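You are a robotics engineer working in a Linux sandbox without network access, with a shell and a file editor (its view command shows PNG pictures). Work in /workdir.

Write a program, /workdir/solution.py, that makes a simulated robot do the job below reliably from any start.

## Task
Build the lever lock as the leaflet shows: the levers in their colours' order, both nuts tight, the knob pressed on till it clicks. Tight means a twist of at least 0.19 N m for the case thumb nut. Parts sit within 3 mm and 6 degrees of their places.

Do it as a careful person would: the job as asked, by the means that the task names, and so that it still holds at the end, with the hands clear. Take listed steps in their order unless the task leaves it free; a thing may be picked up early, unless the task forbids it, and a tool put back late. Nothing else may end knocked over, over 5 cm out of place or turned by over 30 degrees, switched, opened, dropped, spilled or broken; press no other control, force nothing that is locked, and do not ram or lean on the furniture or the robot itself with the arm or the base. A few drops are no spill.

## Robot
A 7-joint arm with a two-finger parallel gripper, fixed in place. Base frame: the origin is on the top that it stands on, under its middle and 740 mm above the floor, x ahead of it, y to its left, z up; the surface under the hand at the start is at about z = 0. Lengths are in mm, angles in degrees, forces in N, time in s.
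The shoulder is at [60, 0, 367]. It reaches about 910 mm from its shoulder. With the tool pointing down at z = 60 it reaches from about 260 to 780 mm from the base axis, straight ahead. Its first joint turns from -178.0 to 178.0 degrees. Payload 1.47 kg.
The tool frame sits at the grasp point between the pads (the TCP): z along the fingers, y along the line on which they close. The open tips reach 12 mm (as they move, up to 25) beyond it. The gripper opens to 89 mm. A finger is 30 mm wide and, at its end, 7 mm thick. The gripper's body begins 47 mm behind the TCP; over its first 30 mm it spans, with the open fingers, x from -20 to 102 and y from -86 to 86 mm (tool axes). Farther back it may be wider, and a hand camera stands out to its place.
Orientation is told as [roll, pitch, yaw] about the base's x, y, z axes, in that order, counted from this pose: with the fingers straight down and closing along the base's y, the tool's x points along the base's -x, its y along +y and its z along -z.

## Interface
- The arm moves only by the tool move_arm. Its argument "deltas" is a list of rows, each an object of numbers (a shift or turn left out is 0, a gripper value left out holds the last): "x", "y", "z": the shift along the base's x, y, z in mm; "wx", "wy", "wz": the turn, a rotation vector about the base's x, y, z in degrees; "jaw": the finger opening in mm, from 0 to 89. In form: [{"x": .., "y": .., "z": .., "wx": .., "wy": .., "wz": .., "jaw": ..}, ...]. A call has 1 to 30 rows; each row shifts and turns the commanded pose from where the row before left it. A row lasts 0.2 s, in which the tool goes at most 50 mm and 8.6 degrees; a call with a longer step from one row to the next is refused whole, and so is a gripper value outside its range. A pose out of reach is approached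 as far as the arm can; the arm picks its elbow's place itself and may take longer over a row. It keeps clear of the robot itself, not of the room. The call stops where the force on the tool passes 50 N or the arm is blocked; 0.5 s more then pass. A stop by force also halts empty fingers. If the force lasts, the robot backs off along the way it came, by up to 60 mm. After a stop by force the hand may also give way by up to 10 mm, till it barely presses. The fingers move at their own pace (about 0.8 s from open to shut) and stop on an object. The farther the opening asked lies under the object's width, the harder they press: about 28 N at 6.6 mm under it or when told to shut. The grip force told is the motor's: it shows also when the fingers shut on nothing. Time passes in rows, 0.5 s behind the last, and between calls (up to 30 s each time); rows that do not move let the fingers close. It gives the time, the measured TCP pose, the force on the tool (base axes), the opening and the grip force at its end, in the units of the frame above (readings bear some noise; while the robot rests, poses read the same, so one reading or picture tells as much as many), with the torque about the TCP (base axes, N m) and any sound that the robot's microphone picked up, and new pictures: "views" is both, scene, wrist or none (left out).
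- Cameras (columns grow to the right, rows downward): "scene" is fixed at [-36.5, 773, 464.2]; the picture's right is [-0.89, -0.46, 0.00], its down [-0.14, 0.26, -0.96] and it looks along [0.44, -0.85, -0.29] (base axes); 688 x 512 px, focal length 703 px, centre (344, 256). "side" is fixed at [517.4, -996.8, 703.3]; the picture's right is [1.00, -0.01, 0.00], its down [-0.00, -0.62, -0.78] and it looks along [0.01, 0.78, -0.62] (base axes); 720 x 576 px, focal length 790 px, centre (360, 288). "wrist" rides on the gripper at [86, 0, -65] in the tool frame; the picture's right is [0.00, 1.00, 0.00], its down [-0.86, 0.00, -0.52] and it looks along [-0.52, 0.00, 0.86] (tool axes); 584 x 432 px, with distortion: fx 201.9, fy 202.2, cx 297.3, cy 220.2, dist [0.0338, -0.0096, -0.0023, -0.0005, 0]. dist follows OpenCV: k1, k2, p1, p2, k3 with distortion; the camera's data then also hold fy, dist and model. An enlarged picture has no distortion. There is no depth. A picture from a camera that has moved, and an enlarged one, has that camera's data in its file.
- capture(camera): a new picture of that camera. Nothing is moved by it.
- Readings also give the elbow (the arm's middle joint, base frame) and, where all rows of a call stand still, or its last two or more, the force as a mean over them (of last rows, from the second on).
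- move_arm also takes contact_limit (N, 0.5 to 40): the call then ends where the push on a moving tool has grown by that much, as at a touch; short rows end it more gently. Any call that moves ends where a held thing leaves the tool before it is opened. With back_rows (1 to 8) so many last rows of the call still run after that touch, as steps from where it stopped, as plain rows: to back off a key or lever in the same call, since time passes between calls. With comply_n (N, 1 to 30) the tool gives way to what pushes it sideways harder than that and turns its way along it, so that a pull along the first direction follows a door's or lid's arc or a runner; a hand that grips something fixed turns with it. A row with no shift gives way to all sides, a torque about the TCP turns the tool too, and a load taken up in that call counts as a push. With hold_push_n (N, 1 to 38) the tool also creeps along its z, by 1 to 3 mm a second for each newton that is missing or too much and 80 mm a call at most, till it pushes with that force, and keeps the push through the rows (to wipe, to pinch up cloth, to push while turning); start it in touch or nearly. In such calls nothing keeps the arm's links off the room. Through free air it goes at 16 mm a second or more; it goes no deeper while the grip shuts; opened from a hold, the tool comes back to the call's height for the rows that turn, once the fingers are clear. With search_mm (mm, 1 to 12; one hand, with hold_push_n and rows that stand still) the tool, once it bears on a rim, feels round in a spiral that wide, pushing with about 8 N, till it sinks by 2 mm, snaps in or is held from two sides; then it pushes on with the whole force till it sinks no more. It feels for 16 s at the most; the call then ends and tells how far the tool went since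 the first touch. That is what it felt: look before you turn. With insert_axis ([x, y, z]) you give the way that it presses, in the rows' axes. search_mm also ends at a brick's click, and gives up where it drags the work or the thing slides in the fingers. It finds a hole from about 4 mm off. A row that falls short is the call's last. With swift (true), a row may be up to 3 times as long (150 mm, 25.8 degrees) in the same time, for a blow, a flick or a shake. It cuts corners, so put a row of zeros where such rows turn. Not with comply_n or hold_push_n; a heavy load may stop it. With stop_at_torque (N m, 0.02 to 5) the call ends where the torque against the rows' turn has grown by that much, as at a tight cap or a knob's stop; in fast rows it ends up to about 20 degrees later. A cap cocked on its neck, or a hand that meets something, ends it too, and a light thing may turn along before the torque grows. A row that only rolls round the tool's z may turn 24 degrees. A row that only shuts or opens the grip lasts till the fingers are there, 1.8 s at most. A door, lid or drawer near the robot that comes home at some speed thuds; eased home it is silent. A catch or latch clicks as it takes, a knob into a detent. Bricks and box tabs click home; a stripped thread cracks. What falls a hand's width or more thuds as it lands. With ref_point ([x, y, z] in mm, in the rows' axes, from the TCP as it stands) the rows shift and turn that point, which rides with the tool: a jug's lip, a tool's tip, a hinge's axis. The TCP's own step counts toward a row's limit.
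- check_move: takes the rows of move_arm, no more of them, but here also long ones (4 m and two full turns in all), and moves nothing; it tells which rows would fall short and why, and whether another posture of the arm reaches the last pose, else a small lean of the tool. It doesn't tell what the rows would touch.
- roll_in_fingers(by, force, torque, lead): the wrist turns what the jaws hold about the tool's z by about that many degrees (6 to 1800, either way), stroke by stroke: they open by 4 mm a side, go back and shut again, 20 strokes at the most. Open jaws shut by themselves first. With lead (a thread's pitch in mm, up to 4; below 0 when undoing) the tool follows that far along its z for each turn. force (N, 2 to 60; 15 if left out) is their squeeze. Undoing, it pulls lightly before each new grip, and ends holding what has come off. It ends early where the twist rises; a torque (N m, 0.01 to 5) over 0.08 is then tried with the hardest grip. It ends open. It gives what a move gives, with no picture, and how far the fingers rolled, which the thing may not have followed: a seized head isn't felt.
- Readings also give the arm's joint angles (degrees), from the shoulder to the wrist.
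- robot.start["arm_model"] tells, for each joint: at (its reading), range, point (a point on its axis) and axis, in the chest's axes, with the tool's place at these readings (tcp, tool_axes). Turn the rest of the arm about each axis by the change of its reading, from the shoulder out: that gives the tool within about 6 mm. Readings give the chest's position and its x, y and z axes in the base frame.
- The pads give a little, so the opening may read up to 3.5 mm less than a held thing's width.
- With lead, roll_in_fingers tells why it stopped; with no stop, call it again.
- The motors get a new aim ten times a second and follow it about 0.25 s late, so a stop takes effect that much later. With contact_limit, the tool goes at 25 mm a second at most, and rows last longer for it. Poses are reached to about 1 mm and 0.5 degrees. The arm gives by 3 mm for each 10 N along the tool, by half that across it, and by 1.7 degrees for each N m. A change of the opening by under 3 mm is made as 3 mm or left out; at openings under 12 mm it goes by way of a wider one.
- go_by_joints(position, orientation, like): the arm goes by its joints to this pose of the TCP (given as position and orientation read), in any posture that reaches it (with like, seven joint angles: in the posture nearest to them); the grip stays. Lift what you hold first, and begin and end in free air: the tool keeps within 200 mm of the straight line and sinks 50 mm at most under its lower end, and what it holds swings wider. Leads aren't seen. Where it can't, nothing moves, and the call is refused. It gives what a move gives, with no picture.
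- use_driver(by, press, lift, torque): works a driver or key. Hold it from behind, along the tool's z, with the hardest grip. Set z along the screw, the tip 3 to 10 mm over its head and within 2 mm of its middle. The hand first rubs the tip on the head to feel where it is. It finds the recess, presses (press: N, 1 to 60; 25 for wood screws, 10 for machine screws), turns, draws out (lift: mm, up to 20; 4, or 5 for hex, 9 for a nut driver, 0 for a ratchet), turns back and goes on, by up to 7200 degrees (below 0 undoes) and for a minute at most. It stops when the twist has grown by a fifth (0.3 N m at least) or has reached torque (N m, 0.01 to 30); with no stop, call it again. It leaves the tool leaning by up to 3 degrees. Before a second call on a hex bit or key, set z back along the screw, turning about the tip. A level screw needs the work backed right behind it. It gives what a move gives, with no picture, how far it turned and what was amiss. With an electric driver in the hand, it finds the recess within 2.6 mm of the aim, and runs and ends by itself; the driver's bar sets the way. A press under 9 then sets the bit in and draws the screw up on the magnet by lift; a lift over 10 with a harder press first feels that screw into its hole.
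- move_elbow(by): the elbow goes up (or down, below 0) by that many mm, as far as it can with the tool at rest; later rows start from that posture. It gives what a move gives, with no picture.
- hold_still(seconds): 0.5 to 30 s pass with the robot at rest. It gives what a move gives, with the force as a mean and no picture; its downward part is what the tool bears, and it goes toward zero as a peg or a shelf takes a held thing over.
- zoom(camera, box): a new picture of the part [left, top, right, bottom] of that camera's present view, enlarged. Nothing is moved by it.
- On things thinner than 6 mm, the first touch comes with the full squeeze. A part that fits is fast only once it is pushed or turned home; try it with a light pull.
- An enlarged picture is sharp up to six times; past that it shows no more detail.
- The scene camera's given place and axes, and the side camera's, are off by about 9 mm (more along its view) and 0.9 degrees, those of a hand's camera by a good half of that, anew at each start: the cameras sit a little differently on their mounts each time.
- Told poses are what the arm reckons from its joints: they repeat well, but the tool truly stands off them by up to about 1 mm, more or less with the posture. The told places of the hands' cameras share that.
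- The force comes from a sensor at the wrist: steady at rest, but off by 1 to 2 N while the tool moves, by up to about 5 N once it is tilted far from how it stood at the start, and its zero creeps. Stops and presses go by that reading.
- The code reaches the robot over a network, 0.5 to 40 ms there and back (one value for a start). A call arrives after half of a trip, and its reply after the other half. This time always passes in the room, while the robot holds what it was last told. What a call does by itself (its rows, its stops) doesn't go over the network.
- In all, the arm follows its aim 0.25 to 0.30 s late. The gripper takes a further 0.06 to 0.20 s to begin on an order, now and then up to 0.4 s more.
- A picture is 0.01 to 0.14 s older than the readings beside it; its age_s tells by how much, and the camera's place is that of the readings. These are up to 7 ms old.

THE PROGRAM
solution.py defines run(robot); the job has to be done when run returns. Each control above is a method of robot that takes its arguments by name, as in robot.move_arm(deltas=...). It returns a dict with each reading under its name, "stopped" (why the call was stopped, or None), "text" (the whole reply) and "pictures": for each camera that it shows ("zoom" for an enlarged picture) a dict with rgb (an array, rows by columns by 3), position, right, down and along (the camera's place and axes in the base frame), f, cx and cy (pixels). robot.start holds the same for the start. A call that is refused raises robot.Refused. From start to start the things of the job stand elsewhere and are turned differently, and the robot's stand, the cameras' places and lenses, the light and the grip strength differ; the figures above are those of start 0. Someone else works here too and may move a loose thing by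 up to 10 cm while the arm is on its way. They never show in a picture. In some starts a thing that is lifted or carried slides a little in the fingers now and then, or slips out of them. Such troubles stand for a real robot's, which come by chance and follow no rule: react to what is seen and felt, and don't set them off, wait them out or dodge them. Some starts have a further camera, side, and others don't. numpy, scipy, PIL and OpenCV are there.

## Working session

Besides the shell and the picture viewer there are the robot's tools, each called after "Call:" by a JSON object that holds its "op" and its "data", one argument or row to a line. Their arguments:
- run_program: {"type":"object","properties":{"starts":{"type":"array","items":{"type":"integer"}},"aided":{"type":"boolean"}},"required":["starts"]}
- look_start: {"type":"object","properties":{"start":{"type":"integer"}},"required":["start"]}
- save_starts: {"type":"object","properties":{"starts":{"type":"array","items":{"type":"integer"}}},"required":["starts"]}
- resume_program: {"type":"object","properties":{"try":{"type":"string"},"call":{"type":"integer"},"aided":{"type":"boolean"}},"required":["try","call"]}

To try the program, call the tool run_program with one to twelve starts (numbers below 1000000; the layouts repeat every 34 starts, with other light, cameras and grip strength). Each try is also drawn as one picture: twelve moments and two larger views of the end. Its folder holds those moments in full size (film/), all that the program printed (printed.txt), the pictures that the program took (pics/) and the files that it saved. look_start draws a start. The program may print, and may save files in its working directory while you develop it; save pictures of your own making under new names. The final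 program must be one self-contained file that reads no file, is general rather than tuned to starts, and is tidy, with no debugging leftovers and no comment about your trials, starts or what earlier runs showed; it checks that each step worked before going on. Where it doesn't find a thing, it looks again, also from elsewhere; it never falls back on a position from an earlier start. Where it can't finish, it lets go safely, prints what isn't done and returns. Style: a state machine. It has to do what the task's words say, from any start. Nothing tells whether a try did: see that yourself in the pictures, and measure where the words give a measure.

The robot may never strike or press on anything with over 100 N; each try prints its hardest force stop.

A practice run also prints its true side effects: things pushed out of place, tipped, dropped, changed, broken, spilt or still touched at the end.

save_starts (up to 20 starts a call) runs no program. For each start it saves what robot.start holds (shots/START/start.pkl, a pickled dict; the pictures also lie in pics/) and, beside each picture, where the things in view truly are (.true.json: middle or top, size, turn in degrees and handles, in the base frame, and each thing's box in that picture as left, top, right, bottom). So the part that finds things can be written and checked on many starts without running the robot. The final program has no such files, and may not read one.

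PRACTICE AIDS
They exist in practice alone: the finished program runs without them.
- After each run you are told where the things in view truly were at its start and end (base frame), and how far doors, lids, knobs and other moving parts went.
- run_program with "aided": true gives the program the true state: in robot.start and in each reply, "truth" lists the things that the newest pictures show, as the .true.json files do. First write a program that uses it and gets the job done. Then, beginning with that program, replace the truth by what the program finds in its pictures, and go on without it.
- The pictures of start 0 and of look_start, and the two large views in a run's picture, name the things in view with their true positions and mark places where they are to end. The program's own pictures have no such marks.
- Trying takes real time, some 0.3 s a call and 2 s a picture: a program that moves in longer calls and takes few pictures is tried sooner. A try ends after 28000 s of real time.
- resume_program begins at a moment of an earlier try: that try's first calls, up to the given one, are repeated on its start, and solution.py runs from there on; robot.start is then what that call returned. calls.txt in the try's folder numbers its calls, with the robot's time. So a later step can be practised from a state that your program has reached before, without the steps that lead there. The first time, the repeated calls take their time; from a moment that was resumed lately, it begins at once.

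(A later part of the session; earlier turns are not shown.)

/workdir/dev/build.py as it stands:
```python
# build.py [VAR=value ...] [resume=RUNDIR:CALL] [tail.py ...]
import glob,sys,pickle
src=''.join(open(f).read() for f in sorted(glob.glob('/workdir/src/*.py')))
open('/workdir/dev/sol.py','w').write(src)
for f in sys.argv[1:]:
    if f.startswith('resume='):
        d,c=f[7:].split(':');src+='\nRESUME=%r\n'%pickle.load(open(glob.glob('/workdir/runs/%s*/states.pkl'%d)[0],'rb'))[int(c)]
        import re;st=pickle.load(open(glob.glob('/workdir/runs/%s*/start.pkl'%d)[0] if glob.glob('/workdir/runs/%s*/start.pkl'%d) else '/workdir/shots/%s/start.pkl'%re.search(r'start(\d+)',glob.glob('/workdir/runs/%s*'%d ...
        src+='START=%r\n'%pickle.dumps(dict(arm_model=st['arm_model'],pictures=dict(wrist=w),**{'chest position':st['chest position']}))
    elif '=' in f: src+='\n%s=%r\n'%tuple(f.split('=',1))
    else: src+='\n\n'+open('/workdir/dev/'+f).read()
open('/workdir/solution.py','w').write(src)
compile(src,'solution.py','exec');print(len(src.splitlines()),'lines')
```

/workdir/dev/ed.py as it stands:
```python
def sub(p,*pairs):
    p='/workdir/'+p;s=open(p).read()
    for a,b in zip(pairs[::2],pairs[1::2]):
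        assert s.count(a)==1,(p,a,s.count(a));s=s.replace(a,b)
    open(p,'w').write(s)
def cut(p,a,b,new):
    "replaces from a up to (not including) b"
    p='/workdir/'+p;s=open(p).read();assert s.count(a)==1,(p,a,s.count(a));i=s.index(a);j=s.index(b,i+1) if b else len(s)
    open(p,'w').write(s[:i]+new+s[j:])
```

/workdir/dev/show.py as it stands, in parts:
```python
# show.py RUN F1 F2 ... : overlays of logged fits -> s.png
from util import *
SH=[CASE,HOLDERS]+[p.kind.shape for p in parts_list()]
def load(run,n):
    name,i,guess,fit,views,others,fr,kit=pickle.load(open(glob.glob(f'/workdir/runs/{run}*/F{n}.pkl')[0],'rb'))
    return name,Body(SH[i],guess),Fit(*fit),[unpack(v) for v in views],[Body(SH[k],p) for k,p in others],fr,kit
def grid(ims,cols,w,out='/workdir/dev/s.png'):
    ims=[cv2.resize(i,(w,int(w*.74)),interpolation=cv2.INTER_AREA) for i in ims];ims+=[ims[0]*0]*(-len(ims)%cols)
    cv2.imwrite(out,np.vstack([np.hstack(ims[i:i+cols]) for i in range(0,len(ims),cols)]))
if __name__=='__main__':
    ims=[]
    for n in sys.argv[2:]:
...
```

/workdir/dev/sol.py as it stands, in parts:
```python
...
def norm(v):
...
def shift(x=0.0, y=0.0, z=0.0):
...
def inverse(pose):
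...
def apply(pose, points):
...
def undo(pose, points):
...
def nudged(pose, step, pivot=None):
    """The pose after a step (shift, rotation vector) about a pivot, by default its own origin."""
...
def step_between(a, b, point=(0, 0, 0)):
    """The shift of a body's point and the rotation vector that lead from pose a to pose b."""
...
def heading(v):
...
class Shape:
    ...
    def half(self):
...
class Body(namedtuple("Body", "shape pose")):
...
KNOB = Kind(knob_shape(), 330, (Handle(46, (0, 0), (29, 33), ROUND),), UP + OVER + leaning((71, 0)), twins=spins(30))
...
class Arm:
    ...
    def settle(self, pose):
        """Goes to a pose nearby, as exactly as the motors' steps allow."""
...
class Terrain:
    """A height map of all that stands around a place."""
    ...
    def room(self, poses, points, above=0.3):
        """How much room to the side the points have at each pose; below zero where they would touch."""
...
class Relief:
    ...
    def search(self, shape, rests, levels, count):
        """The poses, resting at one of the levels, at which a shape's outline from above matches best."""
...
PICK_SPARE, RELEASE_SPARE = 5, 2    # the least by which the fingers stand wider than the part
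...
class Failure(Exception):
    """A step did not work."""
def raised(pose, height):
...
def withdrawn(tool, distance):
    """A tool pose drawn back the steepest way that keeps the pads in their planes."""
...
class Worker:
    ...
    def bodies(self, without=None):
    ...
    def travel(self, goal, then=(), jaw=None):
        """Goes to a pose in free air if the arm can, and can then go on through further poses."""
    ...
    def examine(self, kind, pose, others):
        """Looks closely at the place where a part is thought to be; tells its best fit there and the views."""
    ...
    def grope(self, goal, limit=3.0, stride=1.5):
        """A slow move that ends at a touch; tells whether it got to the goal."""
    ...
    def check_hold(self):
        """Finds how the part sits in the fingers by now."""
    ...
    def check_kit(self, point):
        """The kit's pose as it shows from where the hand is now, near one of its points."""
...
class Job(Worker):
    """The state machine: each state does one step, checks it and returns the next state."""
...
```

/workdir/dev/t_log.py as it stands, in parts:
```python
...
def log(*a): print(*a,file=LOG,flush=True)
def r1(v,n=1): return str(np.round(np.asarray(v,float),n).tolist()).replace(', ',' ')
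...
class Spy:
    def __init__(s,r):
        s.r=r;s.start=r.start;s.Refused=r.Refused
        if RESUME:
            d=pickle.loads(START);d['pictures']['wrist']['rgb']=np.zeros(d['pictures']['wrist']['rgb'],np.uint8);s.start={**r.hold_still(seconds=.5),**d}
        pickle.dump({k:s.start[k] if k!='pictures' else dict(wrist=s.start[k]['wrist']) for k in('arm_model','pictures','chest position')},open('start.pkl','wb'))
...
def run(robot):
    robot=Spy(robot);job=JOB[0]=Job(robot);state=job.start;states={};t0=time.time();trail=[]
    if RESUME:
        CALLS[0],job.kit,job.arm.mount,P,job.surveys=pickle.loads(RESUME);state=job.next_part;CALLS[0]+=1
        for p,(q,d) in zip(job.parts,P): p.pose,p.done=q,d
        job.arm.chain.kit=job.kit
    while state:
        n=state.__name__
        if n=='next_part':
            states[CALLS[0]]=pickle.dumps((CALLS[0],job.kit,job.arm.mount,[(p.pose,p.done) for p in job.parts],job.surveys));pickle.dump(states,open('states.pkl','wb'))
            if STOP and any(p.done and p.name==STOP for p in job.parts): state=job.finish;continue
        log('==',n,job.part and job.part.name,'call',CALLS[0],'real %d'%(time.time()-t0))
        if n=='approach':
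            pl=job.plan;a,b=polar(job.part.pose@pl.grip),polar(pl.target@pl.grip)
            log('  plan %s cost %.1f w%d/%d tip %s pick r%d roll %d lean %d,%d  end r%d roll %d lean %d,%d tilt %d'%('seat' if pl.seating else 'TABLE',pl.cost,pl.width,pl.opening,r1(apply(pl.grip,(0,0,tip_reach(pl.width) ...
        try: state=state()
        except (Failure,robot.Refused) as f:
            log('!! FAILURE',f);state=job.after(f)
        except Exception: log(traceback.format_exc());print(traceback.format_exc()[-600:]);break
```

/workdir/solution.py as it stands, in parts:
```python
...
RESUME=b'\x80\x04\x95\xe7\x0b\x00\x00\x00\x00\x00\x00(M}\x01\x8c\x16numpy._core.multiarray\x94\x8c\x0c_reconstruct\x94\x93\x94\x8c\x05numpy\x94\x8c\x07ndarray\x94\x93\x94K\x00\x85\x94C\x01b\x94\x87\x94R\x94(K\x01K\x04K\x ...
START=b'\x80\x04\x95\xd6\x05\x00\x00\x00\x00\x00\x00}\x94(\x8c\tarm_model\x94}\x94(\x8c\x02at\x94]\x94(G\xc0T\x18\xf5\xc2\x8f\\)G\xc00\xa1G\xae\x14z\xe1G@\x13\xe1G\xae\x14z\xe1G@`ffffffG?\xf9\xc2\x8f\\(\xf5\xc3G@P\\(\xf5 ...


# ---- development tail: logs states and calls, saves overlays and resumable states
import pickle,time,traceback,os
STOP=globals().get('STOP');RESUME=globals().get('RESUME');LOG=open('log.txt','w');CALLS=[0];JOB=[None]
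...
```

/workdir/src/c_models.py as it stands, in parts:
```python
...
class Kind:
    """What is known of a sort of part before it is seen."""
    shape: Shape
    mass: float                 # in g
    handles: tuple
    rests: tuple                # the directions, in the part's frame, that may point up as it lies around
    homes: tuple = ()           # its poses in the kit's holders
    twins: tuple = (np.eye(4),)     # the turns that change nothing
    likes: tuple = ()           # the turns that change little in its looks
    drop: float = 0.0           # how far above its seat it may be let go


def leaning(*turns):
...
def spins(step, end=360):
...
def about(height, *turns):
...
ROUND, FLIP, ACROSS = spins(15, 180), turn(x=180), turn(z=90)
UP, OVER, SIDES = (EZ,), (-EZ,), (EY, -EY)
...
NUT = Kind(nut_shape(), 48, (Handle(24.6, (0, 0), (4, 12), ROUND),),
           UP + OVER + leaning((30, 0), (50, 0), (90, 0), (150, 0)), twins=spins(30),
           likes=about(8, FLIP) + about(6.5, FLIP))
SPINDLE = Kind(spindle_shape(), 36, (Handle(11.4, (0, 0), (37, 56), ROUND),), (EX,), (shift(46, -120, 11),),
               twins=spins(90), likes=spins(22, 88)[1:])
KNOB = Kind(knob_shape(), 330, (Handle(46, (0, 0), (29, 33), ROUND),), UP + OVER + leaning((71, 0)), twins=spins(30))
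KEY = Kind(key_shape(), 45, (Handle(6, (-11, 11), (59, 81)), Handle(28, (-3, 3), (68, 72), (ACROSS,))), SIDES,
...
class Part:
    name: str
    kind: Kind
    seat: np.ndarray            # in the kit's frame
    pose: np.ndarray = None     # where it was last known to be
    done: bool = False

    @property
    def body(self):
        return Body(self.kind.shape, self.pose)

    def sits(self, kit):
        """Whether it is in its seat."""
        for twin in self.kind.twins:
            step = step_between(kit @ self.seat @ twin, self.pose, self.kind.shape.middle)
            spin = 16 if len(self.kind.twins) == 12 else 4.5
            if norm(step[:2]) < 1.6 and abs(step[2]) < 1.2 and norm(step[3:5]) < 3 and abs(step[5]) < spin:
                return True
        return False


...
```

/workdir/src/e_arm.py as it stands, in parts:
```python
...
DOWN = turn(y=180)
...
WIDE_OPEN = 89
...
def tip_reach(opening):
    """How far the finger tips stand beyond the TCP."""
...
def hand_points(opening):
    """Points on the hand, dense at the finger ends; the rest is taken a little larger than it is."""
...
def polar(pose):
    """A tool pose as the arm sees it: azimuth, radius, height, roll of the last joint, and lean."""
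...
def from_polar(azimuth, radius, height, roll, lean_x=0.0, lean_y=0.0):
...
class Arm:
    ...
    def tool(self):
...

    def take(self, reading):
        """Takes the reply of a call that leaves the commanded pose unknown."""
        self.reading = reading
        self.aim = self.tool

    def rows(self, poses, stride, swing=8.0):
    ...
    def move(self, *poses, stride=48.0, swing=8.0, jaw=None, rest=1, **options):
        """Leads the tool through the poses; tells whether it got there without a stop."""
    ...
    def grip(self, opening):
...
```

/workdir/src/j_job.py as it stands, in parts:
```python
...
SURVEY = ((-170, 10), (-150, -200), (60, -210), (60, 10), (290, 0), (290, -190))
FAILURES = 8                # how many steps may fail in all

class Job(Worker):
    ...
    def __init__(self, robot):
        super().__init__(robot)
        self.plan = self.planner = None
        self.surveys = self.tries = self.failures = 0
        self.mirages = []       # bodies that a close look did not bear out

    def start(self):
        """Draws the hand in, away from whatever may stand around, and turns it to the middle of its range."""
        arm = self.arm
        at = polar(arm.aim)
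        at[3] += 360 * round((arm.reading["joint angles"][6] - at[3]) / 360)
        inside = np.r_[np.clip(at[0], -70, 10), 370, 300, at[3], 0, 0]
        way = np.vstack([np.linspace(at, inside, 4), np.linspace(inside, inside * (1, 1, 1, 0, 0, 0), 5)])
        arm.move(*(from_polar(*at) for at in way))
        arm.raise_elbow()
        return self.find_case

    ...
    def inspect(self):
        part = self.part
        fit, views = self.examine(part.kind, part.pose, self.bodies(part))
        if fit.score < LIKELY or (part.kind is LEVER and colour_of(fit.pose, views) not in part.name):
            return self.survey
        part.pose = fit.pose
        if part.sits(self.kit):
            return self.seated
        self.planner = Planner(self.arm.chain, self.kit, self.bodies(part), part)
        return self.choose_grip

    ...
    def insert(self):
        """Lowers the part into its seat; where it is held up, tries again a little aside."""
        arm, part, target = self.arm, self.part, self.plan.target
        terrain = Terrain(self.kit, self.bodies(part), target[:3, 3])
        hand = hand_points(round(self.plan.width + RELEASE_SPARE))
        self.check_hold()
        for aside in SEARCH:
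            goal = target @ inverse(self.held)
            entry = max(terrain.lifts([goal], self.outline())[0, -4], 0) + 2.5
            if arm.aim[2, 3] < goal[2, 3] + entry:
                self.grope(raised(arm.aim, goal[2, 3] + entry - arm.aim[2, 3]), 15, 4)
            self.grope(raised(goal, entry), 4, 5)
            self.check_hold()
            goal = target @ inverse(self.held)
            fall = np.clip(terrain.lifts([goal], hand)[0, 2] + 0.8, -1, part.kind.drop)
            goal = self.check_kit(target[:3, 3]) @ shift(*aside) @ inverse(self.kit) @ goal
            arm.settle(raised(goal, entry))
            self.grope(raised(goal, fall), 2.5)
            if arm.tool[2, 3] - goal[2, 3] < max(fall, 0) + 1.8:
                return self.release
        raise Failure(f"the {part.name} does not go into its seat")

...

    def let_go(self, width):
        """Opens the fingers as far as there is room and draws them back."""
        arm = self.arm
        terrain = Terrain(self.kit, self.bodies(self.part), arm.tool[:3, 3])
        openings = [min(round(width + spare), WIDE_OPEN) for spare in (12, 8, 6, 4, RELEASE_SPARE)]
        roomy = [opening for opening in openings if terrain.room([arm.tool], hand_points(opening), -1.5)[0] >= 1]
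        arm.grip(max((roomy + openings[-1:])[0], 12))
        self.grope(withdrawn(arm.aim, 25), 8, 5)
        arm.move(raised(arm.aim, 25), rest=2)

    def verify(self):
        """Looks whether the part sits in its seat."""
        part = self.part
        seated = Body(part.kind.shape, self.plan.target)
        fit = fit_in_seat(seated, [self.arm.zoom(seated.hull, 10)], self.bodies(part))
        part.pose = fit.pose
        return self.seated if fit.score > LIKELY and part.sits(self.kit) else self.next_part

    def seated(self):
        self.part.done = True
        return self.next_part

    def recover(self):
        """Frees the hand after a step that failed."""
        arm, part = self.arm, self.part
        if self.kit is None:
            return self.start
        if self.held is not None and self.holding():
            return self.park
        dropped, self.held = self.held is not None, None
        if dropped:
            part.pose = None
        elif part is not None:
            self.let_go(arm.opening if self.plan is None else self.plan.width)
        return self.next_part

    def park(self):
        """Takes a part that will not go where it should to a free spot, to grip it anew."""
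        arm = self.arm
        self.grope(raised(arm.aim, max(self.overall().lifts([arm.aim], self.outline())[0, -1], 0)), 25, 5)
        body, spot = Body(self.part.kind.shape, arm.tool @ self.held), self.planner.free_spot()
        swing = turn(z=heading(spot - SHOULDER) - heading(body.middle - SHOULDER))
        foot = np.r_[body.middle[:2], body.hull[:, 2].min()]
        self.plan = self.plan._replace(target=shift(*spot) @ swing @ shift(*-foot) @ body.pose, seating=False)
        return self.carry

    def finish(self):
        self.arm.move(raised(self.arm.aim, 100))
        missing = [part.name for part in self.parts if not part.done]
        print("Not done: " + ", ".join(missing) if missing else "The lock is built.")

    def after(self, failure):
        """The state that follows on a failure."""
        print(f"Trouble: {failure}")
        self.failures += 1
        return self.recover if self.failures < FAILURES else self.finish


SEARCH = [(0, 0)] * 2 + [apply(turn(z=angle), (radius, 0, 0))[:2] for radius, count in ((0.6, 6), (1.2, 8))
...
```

View /workdir/dev/s.png

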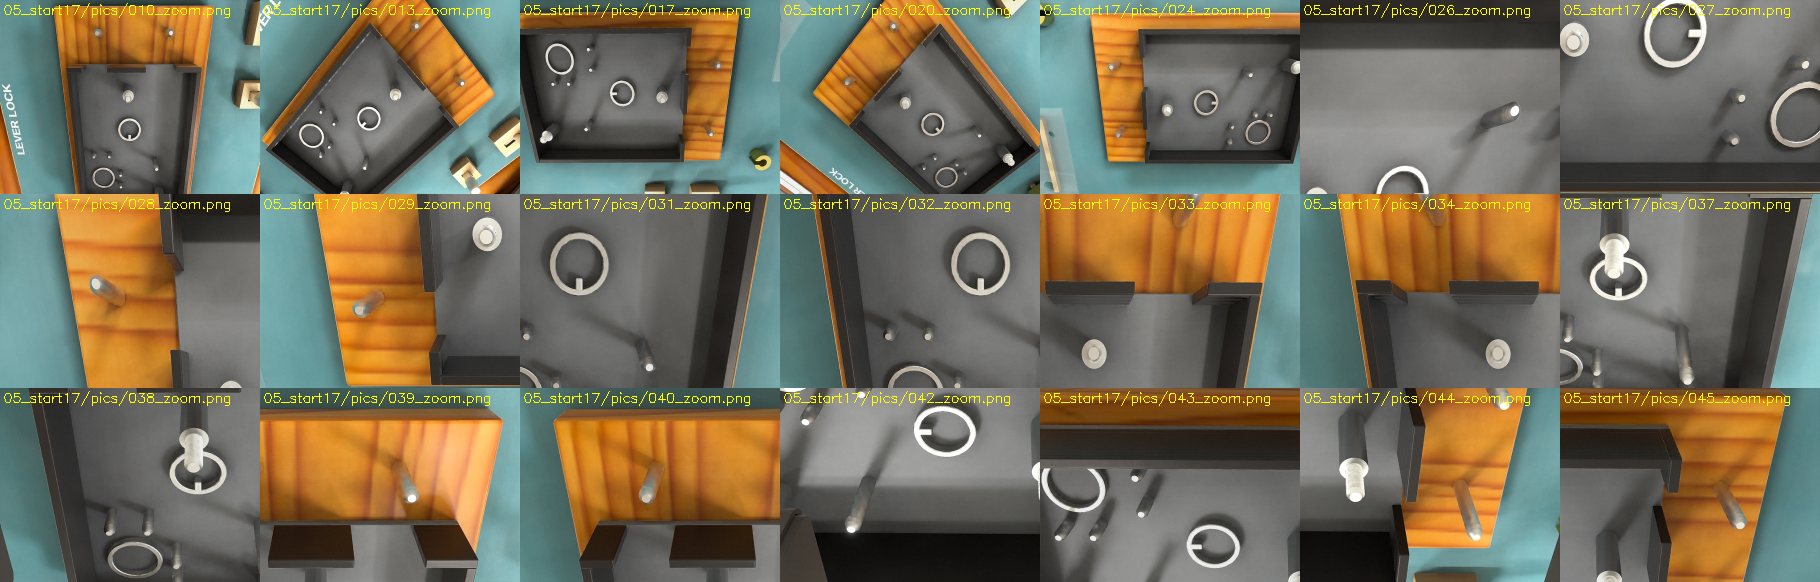

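View /workdir/dev/s2.png

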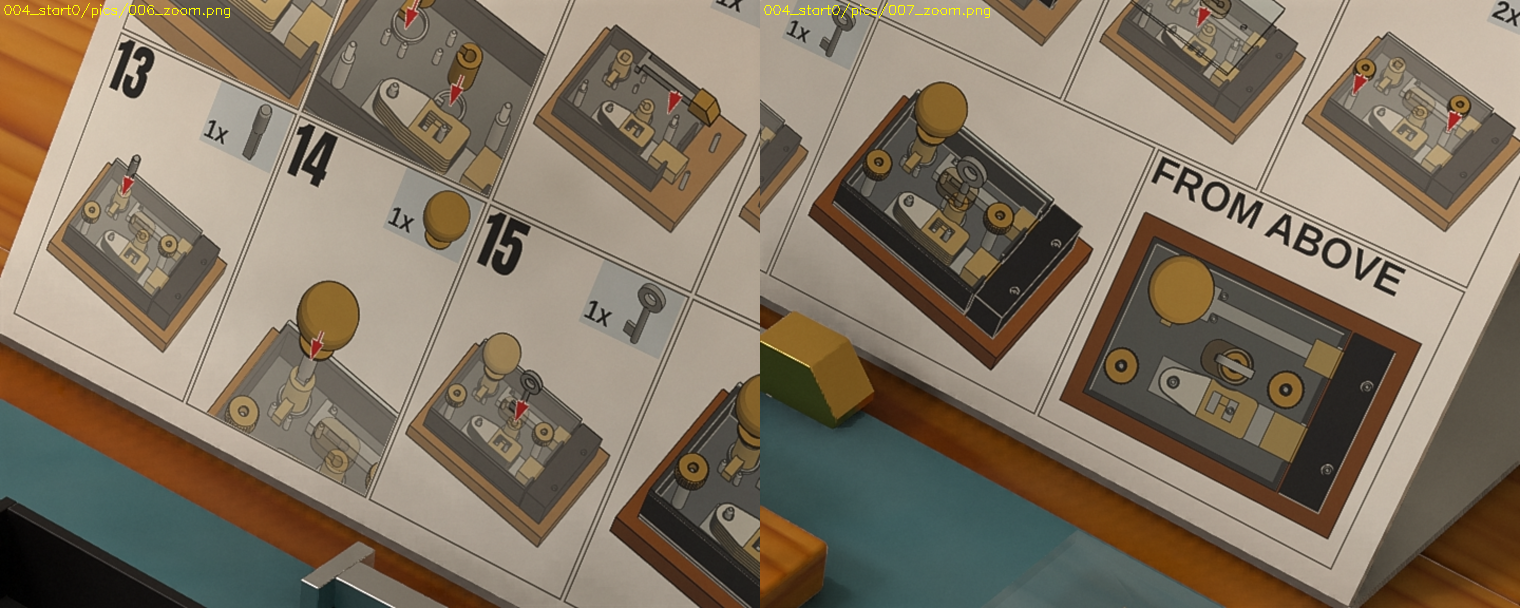

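```bash
cd /workdir && dev/L 014 && python3 dev/show.py 014 0 1 2 4 5 8 && tail -30 runs/014_start1/log.txt | cut -c1-200
```

```text
  F0 first nut 0.71 seen 186 [0.2 0.9 -0.8 8.1 8.8 108.9] at [-77.9 -221.6 6.7] tilt 0.0
  plan seat cost 1.4 w24/35 tip [0.0 0.0 1.7] pick r346 roll 2 lean 0,0  end r389 roll 6 lean 0,0 tilt 0
  F1 hand first nut 0.73 seen 73 [-0.1 0.5 -0.2 0.1 -0.5 0.0] at [-78.0 -221.8 18.8] tilt 0.6
  F2 hand first nut 0.70 seen 75 [0.8 -0.3 0.9 0.1 0.5 -0.0] at [-56.8 -29.4 90.8] tilt 0.7
  F3 hand first nut 0.70 seen 70 [0.1 -0.2 0.3 0.2 0.1 -0.0] at [-57.4 -30.1 85.0] tilt 0.3
  kit [-0.03 -0.12 0.02] 
  F4 hand first nut 0.70 seen 73 [0.0 0.2 0.3 0.3 0.3 -0.0] at [-57.2 -30.2 79.6] tilt 0.2
  F5 seat first nut 0.69 seen 76 [-1.0 -0.7 -0.4 -0.1 0.3 0.0] at [-59.0 -30.7 78.8] tilt 0.3
  F6 seat first nut 0.70 seen 76 [-1.2 -0.8 -0.4 -0.1 0.3 0.0] at [-59.2 -30.8 76.9] tilt 0.3
  F7 seat first nut 0.40 seen 77 [-1.6 -0.6 -0.6 0.1 0.0 0.0] at [-59.6 -30.6 75.0] tilt 0.1
  F8 seat first nut 0.77 seen 77 [0.1 0.4 -0.2 0.3 -0.0 -0.0] at [-57.9 -29.6 73.9] tilt 0.3
== lift first nut call 394 real 13
    #395 t542 move_a n4 d[0.0 0.0 12.1] contact=25 -> [-77.9 -221.7 39.6] F[-0.5 0.4 0.0] M[-0.06 -0.06 0.0] w24.4 
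      miss [-0.1 0.1 -0.1]
  F1 fit_in_hand first nut score 0.73 seen 73 moved [-0.1 0.5 -0.2 0.1 -0.5 0.0] at [-78.0 -221.8 18.8] tilt 0.6
== carry first nut call 396 real 15
    #398 t546 move_a n14 d[149.5 121.9 72.7] -> [-57.8 -29.7 112.5] F[-0.5 0.6 0.4] M[-0.09 -0.05 0.0] w24.4 
      miss [0.4 0.2 0.2]
== insert first nut call 398 real 19
  F2 fit_in_hand first nut score 0.70 seen 75 moved [0.8 -0.3 0.9 0.1 0.5 -0.0] at [-56.8 -29.4 90.8] tilt 0.7
    #400 t547 move_a n3 d[-0.7 0.1 -5.2] contact=4 -> [-58.3 -30.5 107.0] F[0.1 0.5 0.6] M[-0.07 0.02 0.01] w24.4 
      miss [0.5 -0.2 -0.2]
  F3 fit_in_hand first nut score 0.70 seen 70 moved [0.1 -0.2 0.3 0.2 0.1 -0.0] at [-57.4 -30.1 85.0] tilt 0.3
  kit moved [-0.03 -0.12 0.02] 
    #403 t548 move_a n2 d[-0.3 -0.0 -0.7] -> [-58.6 -30.7 106.5] F[-0.4 0.3 0.2] M[-0.05 -0.06 0.01] w24.4 
      miss [0.2 -0.2 0.0]
    #404 t550 move_a n15 d[0.0 0.0 -13.0] contact=2.5 -> [-58.1 -30.3 101.9] F[1.3 0.2 0.1] M[-0.07 0.0 0.0] w24.4 stopped in row 7: TOUCH; the commanded pose now lies on the row's line, as far along 
  F4 fit_in_hand first nut score 0.70 seen 73 moved [0.0 0.2 0.3 0.3 0.3 -0.0] at [-57.2 -30.2 79.6] tilt 0.2
    #406 t569 roll_i n0 d[0.0 0.0 0.0] by=360 force=20 torque=0.25 lead=1.0 -> [-57.4 -30.5 101.2] F[-0.2 0.5 0.6] M[-0.07 -0.02 0.01] w37.7  fingers rolled:360.0 strokes:3
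  F5 fit_in_seat first nut score 0.69 seen 76 moved [-1.0 -0.7 -0.4 -0.1 0.3 0.0] at [-59.0 -30.7 78.8] tilt 0.3
    #408 t618 roll_i n0 d[0.0 0.0 0.0] by=720 force=20 torque=0.25 lead=1.0 -> [-57.6 -30.9 99.3] F[-0.3 0.6 1.0] M[-0.09 -0.04 0.0] w37.7  fingers rolled:720.0 strokes:5
  F6 fit_in_seat first nut score 0.70 seen 76 moved [-1.2 -0.8 -0.4 -0.1 0.3 0.0] at [-59.2 -30.8 76.9] tilt 0.3
    #410 t678 roll_i n0 d[0.0 0.0 0.0] by=1800 force=20 torque=0.25 lead=1.0 -> [-57.7 -30.9 97.6] F[-0.1 0.5 0.2] M[-0.07 -0.01 0.0] w37.7  fingers rolled:910.0 strokes:6
  F7 fit_in_seat first nut score 0.40 seen 77 moved [-1.6 -0.6 -0.6 0.1 0.0 0.0] at [-59.6 -30.6 75.0] tilt 0.1
    #412 t725 roll_i n0 d[0.0 0.0 0.0] by=1800 force=20 torque=0.25 lead=1.0 -> [-57.8 -30.7 96.1] F[-0.3 0.7 0.6] M[-0.1 -0.04 0.0] w36.6 the twist at the wrist rose to the torque asked for fingers r
  F8 fit_in_seat first nut score 0.77 seen 77 moved [0.1 0.4 -0.2 0.3 -0.0 -0.0] at [-57.9 -29.6 73.9] tilt 0.3
    #414 t726 move_a n1 d[0.0 0.0 0.0] -> [-57.8 -30.7 96.1] F[0.0 0.7 0.6] M[-0.11 0.0 0.01] w36.6 
    #415 t728 move_a n7 d[-0.1 0.1 25.0] contact=8 -> [-57.6 -30.4 121.2] F[-0.5 0.7 0.6] M[-0.11 -0.07 0.0] w36.6 
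      miss [0.4 0.3 0.1]
    #416 t729 move_a n3 d[0.0 0.0 25.0] -> [-57.8 -30.9 146.3] F[-0.2 0.6 0.3] M[-0.08 -0.02 0.01] w36.6 
      miss [0.1 -0.2 0.2]
```

View /workdir/dev/s.png

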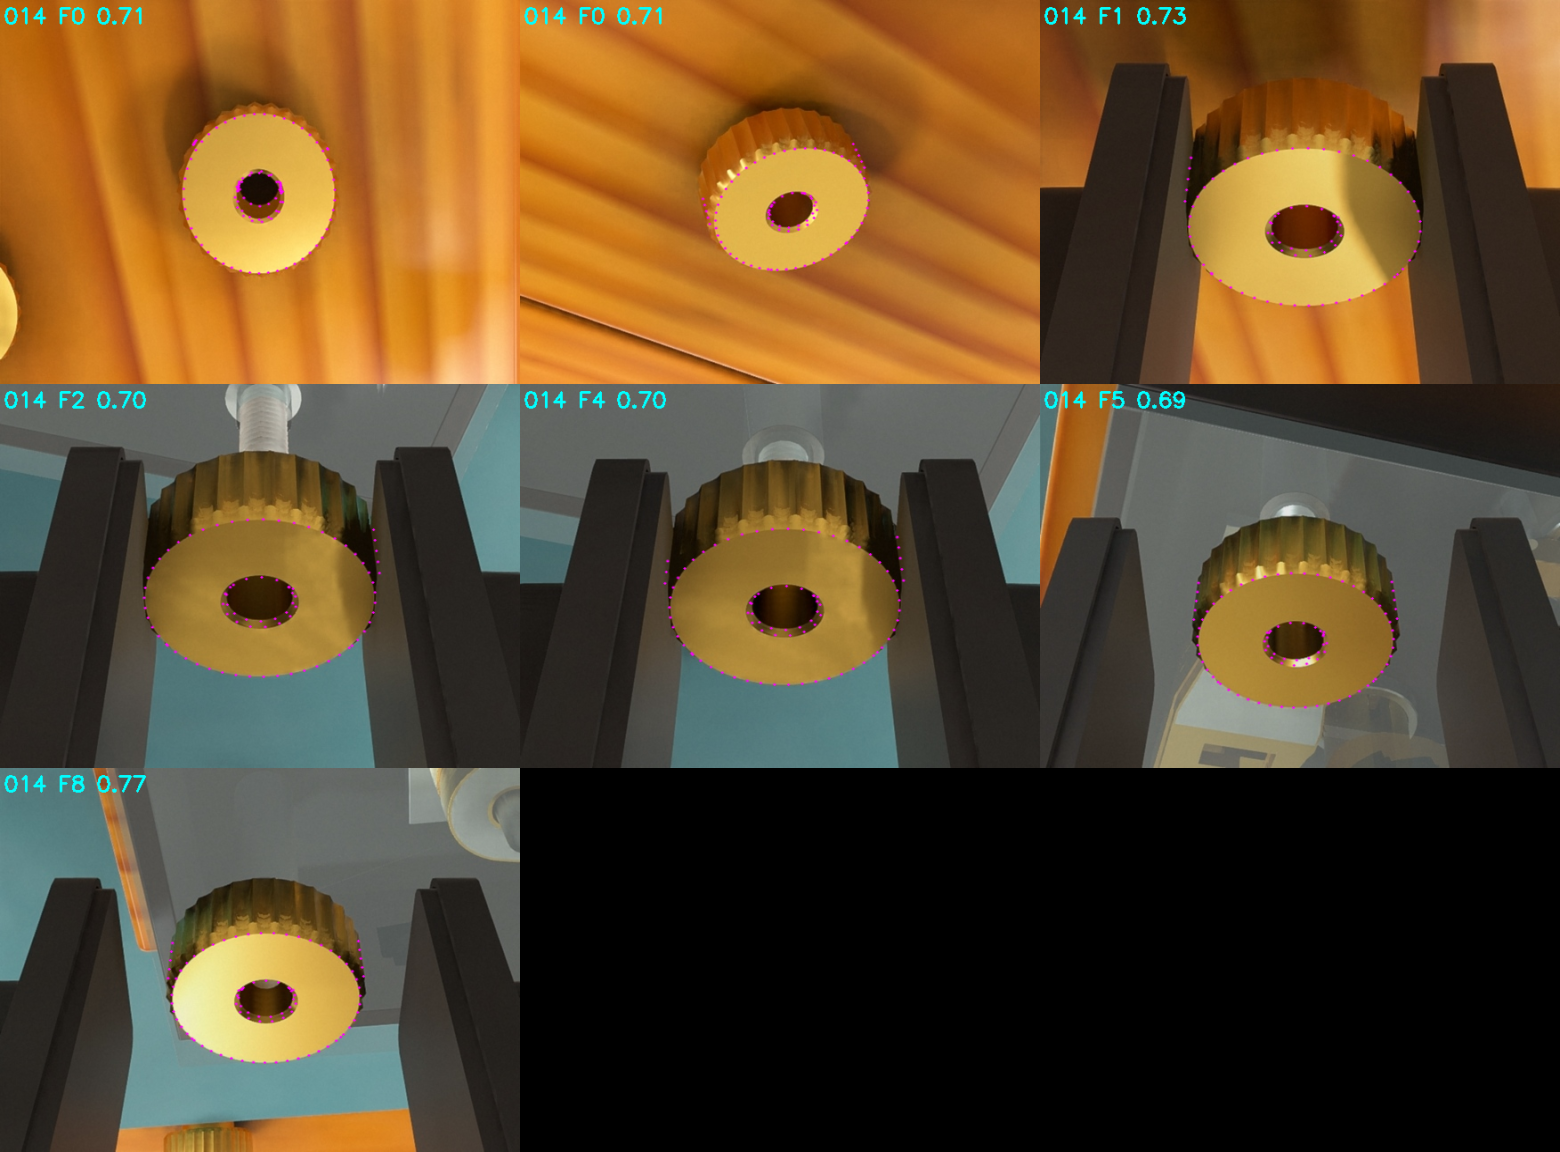

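```bash
cd /workdir/dev && cat > /tmp/e.py <<'E'
from ed import *
sub('src/c_models.py',
'''    drop: float = 0.0           # how far above its seat it may be let go
''','''    drop: float = 0.0           # how far above its seat it may be let go
    proud: float = 0.0          # how far above its seat it comes to rest until it is screwed or pressed home
''',
'''           likes=about(8, FLIP) + about(6.5, FLIP))''','''           likes=about(8, FLIP) + about(6.5, FLIP), proud=8)''',
'''UP + OVER + leaning((71, 0)), twins=spins(30))''','''UP + OVER + leaning((71, 0)), twins=spins(30),
            proud=12)''',
'''    done: bool = False

''','''    fast: bool = False          # screwed or pressed home
    done: bool = False

''',
'''        """Whether it is in its seat."""
''','''        """Whether it is in its seat or, if it has yet to be made fast, on its way there."""
        high = 1.2 + (0 if self.fast else self.kind.proud + 0.5 * bool(self.kind.proud))
''',
'''abs(step[2]) < 1.2 and norm''','''-1.2 < step[2] < high and norm''')
sub('src/j_job.py',
'''        if part.sits(self.kit):
            return self.seated
        self.planner''','''        if part.sits(self.kit):
            return self.seated
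        self.planner''',
'''            if arm.tool[2, 3] - goal[2, 3] < max(fall, 0) + 1.8:
                return self.release
''','''            if arm.tool[2, 3] - goal[2, 3] < max(fall, 0) + 1.8 + part.kind.proud:
                return self.start_thread if part.kind is NUT else self.release
''',
'''    def seated(self):
        self.part.done = True
        return self.next_part
''','''    def seated(self):
        part = self.part
        if part.kind.proud and not part.fast:
            return self.reach_nut if part.kind is NUT else self.press
        part.done = True
        return self.next_part

    def on_nut(self, turned=0.0, height=0.0):
        """The tool's pose at a nut's stud, so far into a half turn that starts and ends clear of the cover's boss."""
        azimuth, radius, seat = polar(self.kit @ self.part.seat @ DOWN)[:3]
        roll = np.clip((azimuth - heading(self.kit[:3, 0])) % 180 - 180, -150, -30)
        return from_polar(azimuth, radius, seat + 5.5 + tip_reach(NUT_WIDTH) + height, roll + turned)

    def spin(self, roll, **options):
        """Turns the tool about the nut's stud to this roll; tells whether it got there without a stop."""
        aim, stud = self.arm.aim, apply(self.kit, self.part.seat[:3, 3])
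        angles = np.linspace(0, polar(aim)[3] - roll, 7)[1:]
        return self.arm.move(*(nudged(aim, np.r_[np.zeros(5), angle], stud) for angle in angles), **options)

    def start_thread(self):
        """Turns the nut back on its stud, then on by half a turn under a light push, so that the thread takes."""
        first = polar(self.on_nut())[3]
        self.spin(first)
        self.spin(first + 180, hold_push_n=3, stop_at_torque=SNUG)
        self.part.pose, self.held, self.strokes = self.arm.tool @ self.held, None, 0
        return self.regrip

    def reach_nut(self):
        if not self.travel(self.on_nut(0, 30), [self.on_nut(), self.on_nut(90), self.on_nut(180)], NUT_WIDTH + 7):
            raise Failure(f"the {self.part.name} is out of reach")
        self.strokes = 0
        return self.regrip

    def regrip(self):
        """Opens the fingers, turns them back above the cover's boss and takes the nut anew."""
        arm = self.arm
        self.strokes += 1
        if self.strokes > STROKES:
            raise Failure(f"the {self.part.name} does not get tight")
        self.open_fingers(NUT_WIDTH, 7)
        arm.move(self.on_nut(polar(arm.aim)[3] - polar(self.on_nut())[3], 9), rest=0)
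        self.spin(polar(self.on_nut())[3], jaw=NUT_WIDTH + 7, rest=0)
        if not self.grope(self.on_nut(), 4, 5):
            raise Failure(f"the fingers met something on their way to the {self.part.name}")
        self.idle_twist = arm.twist
        arm.grip(0)
        if not -4 < arm.opening - NUT_WIDTH < 1.5:
            raise Failure(f"the fingers did not close on the {self.part.name}")
        return self.screw

    def screw(self):
        """Runs the nut down by half a turn, or till it is snug."""
        return self.regrip if self.spin(polar(self.on_nut(180))[3], stop_at_torque=SNUG) else self.tighten

    def tighten(self):
        """Turns the nut on in small steps till the wrist feels the twist that is wanted."""
        arm = self.arm
        while arm.twist - self.idle_twist < TIGHT:
            if polar(arm.aim)[3] > polar(self.on_nut())[3] + 195:
                return self.regrip
            self.spin(polar(arm.aim)[3] + 2, rest=3)
        self.part.fast = True
        self.let_go(NUT_WIDTH)
        return self.verify

    def press(self):
        """Presses on the knob with the shut fingers till it clicks."""
        arm, knob = self.arm, self.part
        azimuth, radius, top = polar(knob.pose @ shift(z=2 * knob.kind.shape.half[2]) @ DOWN)[:3]
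        touch = from_polar(azimuth, radius, top + tip_reach(0), np.clip(polar(arm.aim)[3], -90, 90))
        if not self.travel(raised(touch, 20), [touch], 0):
            raise Failure("the knob is out of reach")
        if self.grope(raised(touch, -3)):
            raise Failure("the fingers did not meet the knob")
        for push in (10, 18, 26, 34, 38):
            arm.move(rest=10, hold_push_n=push)
            knob.fast = knob.fast or arm.heard("click")
        arm.aim = arm.tool
        arm.move(raised(arm.aim, 50), jaw=WIDE_OPEN, rest=2)
        return self.verify
''',
'''        arm = self.arm
        terrain = Terrain(self.kit, self.bodies(self.part), arm.tool[:3, 3])
        openings = [min(round(width + spare), WIDE_OPEN) for spare in (12, 8, 6, 4, RELEASE_SPARE)]
        roomy = [opening for opening in openings if terrain.room([arm.tool], hand_points(opening), -1.5)[0] >= 1]
        arm.grip(max((roomy + openings[-1:])[0], 12))
        self.grope(withdrawn(arm.aim, 25), 8, 5)
        arm.move(raised(arm.aim, 25), rest=2)
''','''        self.open_fingers(width, 12)
        self.grope(withdrawn(self.arm.aim, 25), 8, 5)
        self.arm.move(raised(self.arm.aim, 25), rest=2)
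''',
'''    def let_go(self, width):
        """Opens the fingers as far as there is room and draws them back."""
''','''    def open_fingers(self, width, spare):
        """Opens the fingers beyond a part's width, as far as there is room."""
        arm = self.arm
        terrain = Terrain(self.kit, self.bodies(self.part), arm.tool[:3, 3], 150)
        openings = [min(round(width + more), WIDE_OPEN) for more in np.linspace(spare, RELEASE_SPARE, 6)]
        roomy = [opening for opening in openings if terrain.room([arm.tool], hand_points(opening), -1.5)[0] >= 1]
        arm.grip(max((roomy + openings[-1:])[0], 12))

    def let_go(self, width):
''',
'''        seated = Body(part.kind.shape, self.plan.target)
''','''        seats = [self.kit @ part.seat @ twin for twin in part.kind.twins]
        seated = Body(part.kind.shape, min(seats, key=lambda seat: norm(step_between(seat, part.pose))))
''',
'''FAILURES = 8 ''','''NUT_WIDTH = NUT.handles[0].width
SNUG, TIGHT = 0.08, 0.27    # twists in N m: of a nut that has come down on the cover, and of a tight one
STROKES = 26                # the half turns that a nut may take
FAILURES = 8 ''',
'''        self.surveys = self.tries = self.failures = 0
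''','''        self.surveys = self.tries = self.failures = self.strokes = 0
        self.idle_twist = 0.0   # what the wrist reads with the fingers free
''')
sub('src/e_arm.py',
'''    def take(self, reading):
        """Takes the reply of a call that leaves the commanded pose unknown."""
        self.reading = reading
        self.aim = self.tool
''','''    @property
    def twist(self):
        """The torque against a turn to the right, as seen from above."""
        return self.reading["wrist_torque"][2]

    def heard(self, sound):
        return sound in self.reading["text"].lower()
''')
sub('dev/build.py',
open('/workdir/dev/build.py').read().split("    if f.startswith('resume='):\n")[1].split("    elif '=' in f")[0],
'''        import re;R=[]
        for item in f[7:].split(','):
            d,c=item.split(':');d=glob.glob('/workdir/runs/%s*'%d)[0];S=pickle.load(open(d+'/states.pkl','rb'));c=max(S) if c=='last' else int(c)
            st=pickle.load(open(d+'/start.pkl' if glob.glob(d+'/start.pkl') else '/workdir/shots/%s/start.pkl'%re.search(r'start(\\d+)',d)[1],'rb'));w=dict(st['pictures']['wrist']);w['rgb']=w['rgb'].shape
            t=[float(m[2]) for m in re.finditer(r'#(\\d+) t(\\d+)',open(d+'/log.txt').read()) if int(m[1])<=c][-1]
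            R.append((t,S[c],pickle.dumps(dict(arm_model=st['arm_model'],pictures=dict(wrist=w),**{'chest position':st['chest position']}))));print(d,c,t)
        src+='\\nRESUME=%r\\n'%R
''')
sub('dev/t_log.py',
'''            d=pickle.loads(START);''','''            now=r.hold_still(seconds=.5);_,s.state,d=min(RESUME,key=lambda x:abs(x[0]+1.5-now['time_s']));d=pickle.loads(d);''',
'''s.start={**r.hold_still(seconds=.5),**d}''','''s.start={**now,**d}''',
'''pickle.loads(RESUME)''','''pickle.loads(robot.state)''',
'''p.pose,p.done=q,d''','''p.pose,p.done,p.fast=q,d,d''')
E
python3 /tmp/e.py 2>&1 || (cp /tmp/e.py e_tmp.py && python3 e_tmp.py); cd /workdir; python3 dev/build.py resume=012_start1:last,012_start0:last,012_start7:last,012_start9:last t_log.py; head -5 runs/012_start1/calls.txt; cat runs/014_start1/stop.txt | cut -c1-300
```

```text
Traceback (most recent call last):
  File "/tmp/e.py", line 1, in <module>
    from ed import *
ModuleNotFoundError: No module named 'ed'
/workdir/runs/012_start1 381 517.0
/workdir/runs/012_start0 502 635.0
/workdir/runs/012_start7 392 515.0
/workdir/runs/012_start9 571 686.0
2004 lines
1 2.8 s go_by_joints
2 3.0 s check_move
3 5.5 s move_arm
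4 5.6 s zoom
5 5.6 s zoom
time_s: 550.2
position: [417.4, -155.5, 101.7]
orientation: [0.3, -0.5, 150.4]
ft_force: [1.3, 0.2, 0.1]
wrist_torque: [-0.07, 0.0, 0.0]
width: 24.4
gripper_force: 27.9
joint angles: [-28.2, 13.5, 4.3, 145.2, -3.4, 21.9, 8.8]
elbow: [166.9, -52.9, 640.0]
joints allow a turn about the tool's z of: [210.0, -230.0]
chest position: [-0.2, -0.1, 367.1]
chest axes: [[1.0, 0.0, 0.0], [0.0, 1.0, 0.0], [0.0, 0.0, 1.0]]
stopped in row 7: the force on the tool changed by as much as was asked; the commanded pose now lies on the row's line, as far along as the tool got
```

```bash
cd /workdir && mv dev/e_tmp.py /tmp/ 2>/dev/null; cat > dev/E <<'E'
#!/bin/bash
# E : runs an edit script from stdin with sub/cut
cd /workdir/dev && (echo "from ed import *"; cat) | python3 -
E
chmod +x dev/E; cat > dev/t_exp.py <<'E'
_ins=Job.insert
def insert(self):
    arm,part,target=self.arm,self.part,self.plan.target
    if part.kind is NUT: return _ins(self)
    self.check_hold();goal=target@inverse(self.held);self.grope(raised(goal,52 if part.kind is not KNOB else 30),4,5);self.check_hold()
    goal=self.check_kit(target[:3,3])@inverse(self.kit)@target@inverse(self.held);arm.settle(raised(goal,48 if part.kind is not KNOB else 28));self.grope(raised(goal,-15),3,1.5)
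    left=arm.tool[2,3]-goal[2,3];print(part.name,'left',left);self.check_hold()
    if part.kind is not KNOB and left<8: part.seat=shift(z=left)@part.seat
    return self.release
Job.insert=insert
_st=Job.seated
def seated(self):
    if self.part.fast or not self.part.kind.proud:
        f,v=self.examine(self.part.kind,self.part.pose,self.bodies(self.part));print(self.part.name,'at',r1(undo(self.kit,f.pose[:3,3])),round(f.score,2))
    return _st(self)
Job.seated=seated
FAILURES=3
E
python3 dev/build.py resume=012_start1:last,012_start0:last,012_start7:last,012_start9:last t_log.py t_exp.py
```

```text
/workdir/runs/012_start1 381 517.0
/workdir/runs/012_start0 502 635.0
/workdir/runs/012_start7 392 515.0
/workdir/runs/012_start9 571 686.0
2023 lines
```

Call:
{"op": "resume_program", "data": {
  "try": "012_start1",
  "call": 381,
  "aided": true
}}

```text
start 1: the program ran to its end; ended at 1141 s after 300 calls; force stops 0; side effects: none; picture: runs/015_start1/film.png
truly, at the start (base frame, mm): dead bolt middle [317.0, -129.0, 31.0], turned 45.0 degrees; red lock lever middle [340.0, 39.0, 21.0], turned -45.0 degrees; yellow lock lever middle [258.0, -43.0, 21.0], turned -45.0 degrees; green lock lever middle [381.0, 80.0, 21.0], turned -45.0 degrees; blue lock lever middle [217.0, -84.0, 21.0], turned -45.0 degrees; white lock lever middle [299.0, -2.0, 21.0], turned -45.0 degrees; key curtain middle [548.0, -343.0, 23.0], turned -45.0 degrees; latch follower middle [596.0, -494.0, 25.0], turned -64.0 degrees; latch bolt middle [480.0, -1.0, 20.0], turned -73.0 degrees; bolt keep middle [413.0, -414.0, 16.0], turned -152.0 degrees; clear lock cover middle [698.0, -295.0, 27.0], turned -45.0 degrees; knob spindle middle [428.0, -293.0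, 41.0], turned -45.0 degrees; bit key middle [474.0, -339.0, 53.0], turned -45.0 degrees; case thumb nut middle [268.0, -278.0, 7.0], turned -104.0 degrees; case thumb nut middle [301.0, -231.0, 9.0], turned -47.0 degrees; door knob middle [643.0, -417.0, 33.0], turned -45.0 degrees
truly, at the end (base frame, mm): dead bolt middle [482.0, -213.0, 46.0], turned -45.0 degrees; yellow lock lever middle [465.0, -196.0, 41.0], turned -45.0 degrees; blue lock lever middle [465.0, -196.0, 47.0], turned -45.0 degrees; white lock lever middle [465.0, -196.0, 50.0], turned -44.0 degrees; key curtain middle [490.0, -182.0, 45.0], turned -43.0 degrees; latch follower middle [466.0, -127.0, 47.0], turned -44.0 degrees; latch bolt middle [526.0, -175.0, 42.0], turned -45.0 degrees; bolt keep middle [543.0, -240.0, 45.0], turned -44.0 degrees; clear lock cover middle [478.0, -176.0, 68.0], turned -44.0 degrees; knob spindle middle [428.0, -293.0, 41.0], turned -45.0 degrees; bit key middle [474.0, -339.0, 53.0], turned -45.0 degrees; case thumb nut middle [519.0, -208.0, 72.0], turned -121.0 degrees; case thumb nut middle [416.0, -156.0, 72.0], turned -11.0 degrees; door knob middle [643.0, -417.0, 33.0], turned -45.0 degrees; rim lock case middle [489.0, -187.0, 43.0], turned -44.0 degrees; lever lock board middle [488.0, -191.0, 17.0], turned -45.0 degrees
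first nut at [51.1 5.3 66.5] 0.59
Trouble: the arm was stopped on its way
Trouble: the second nut is stuck
Trouble: the arm was stopped on its way
Not done: second nut, spindle, knob, key
```

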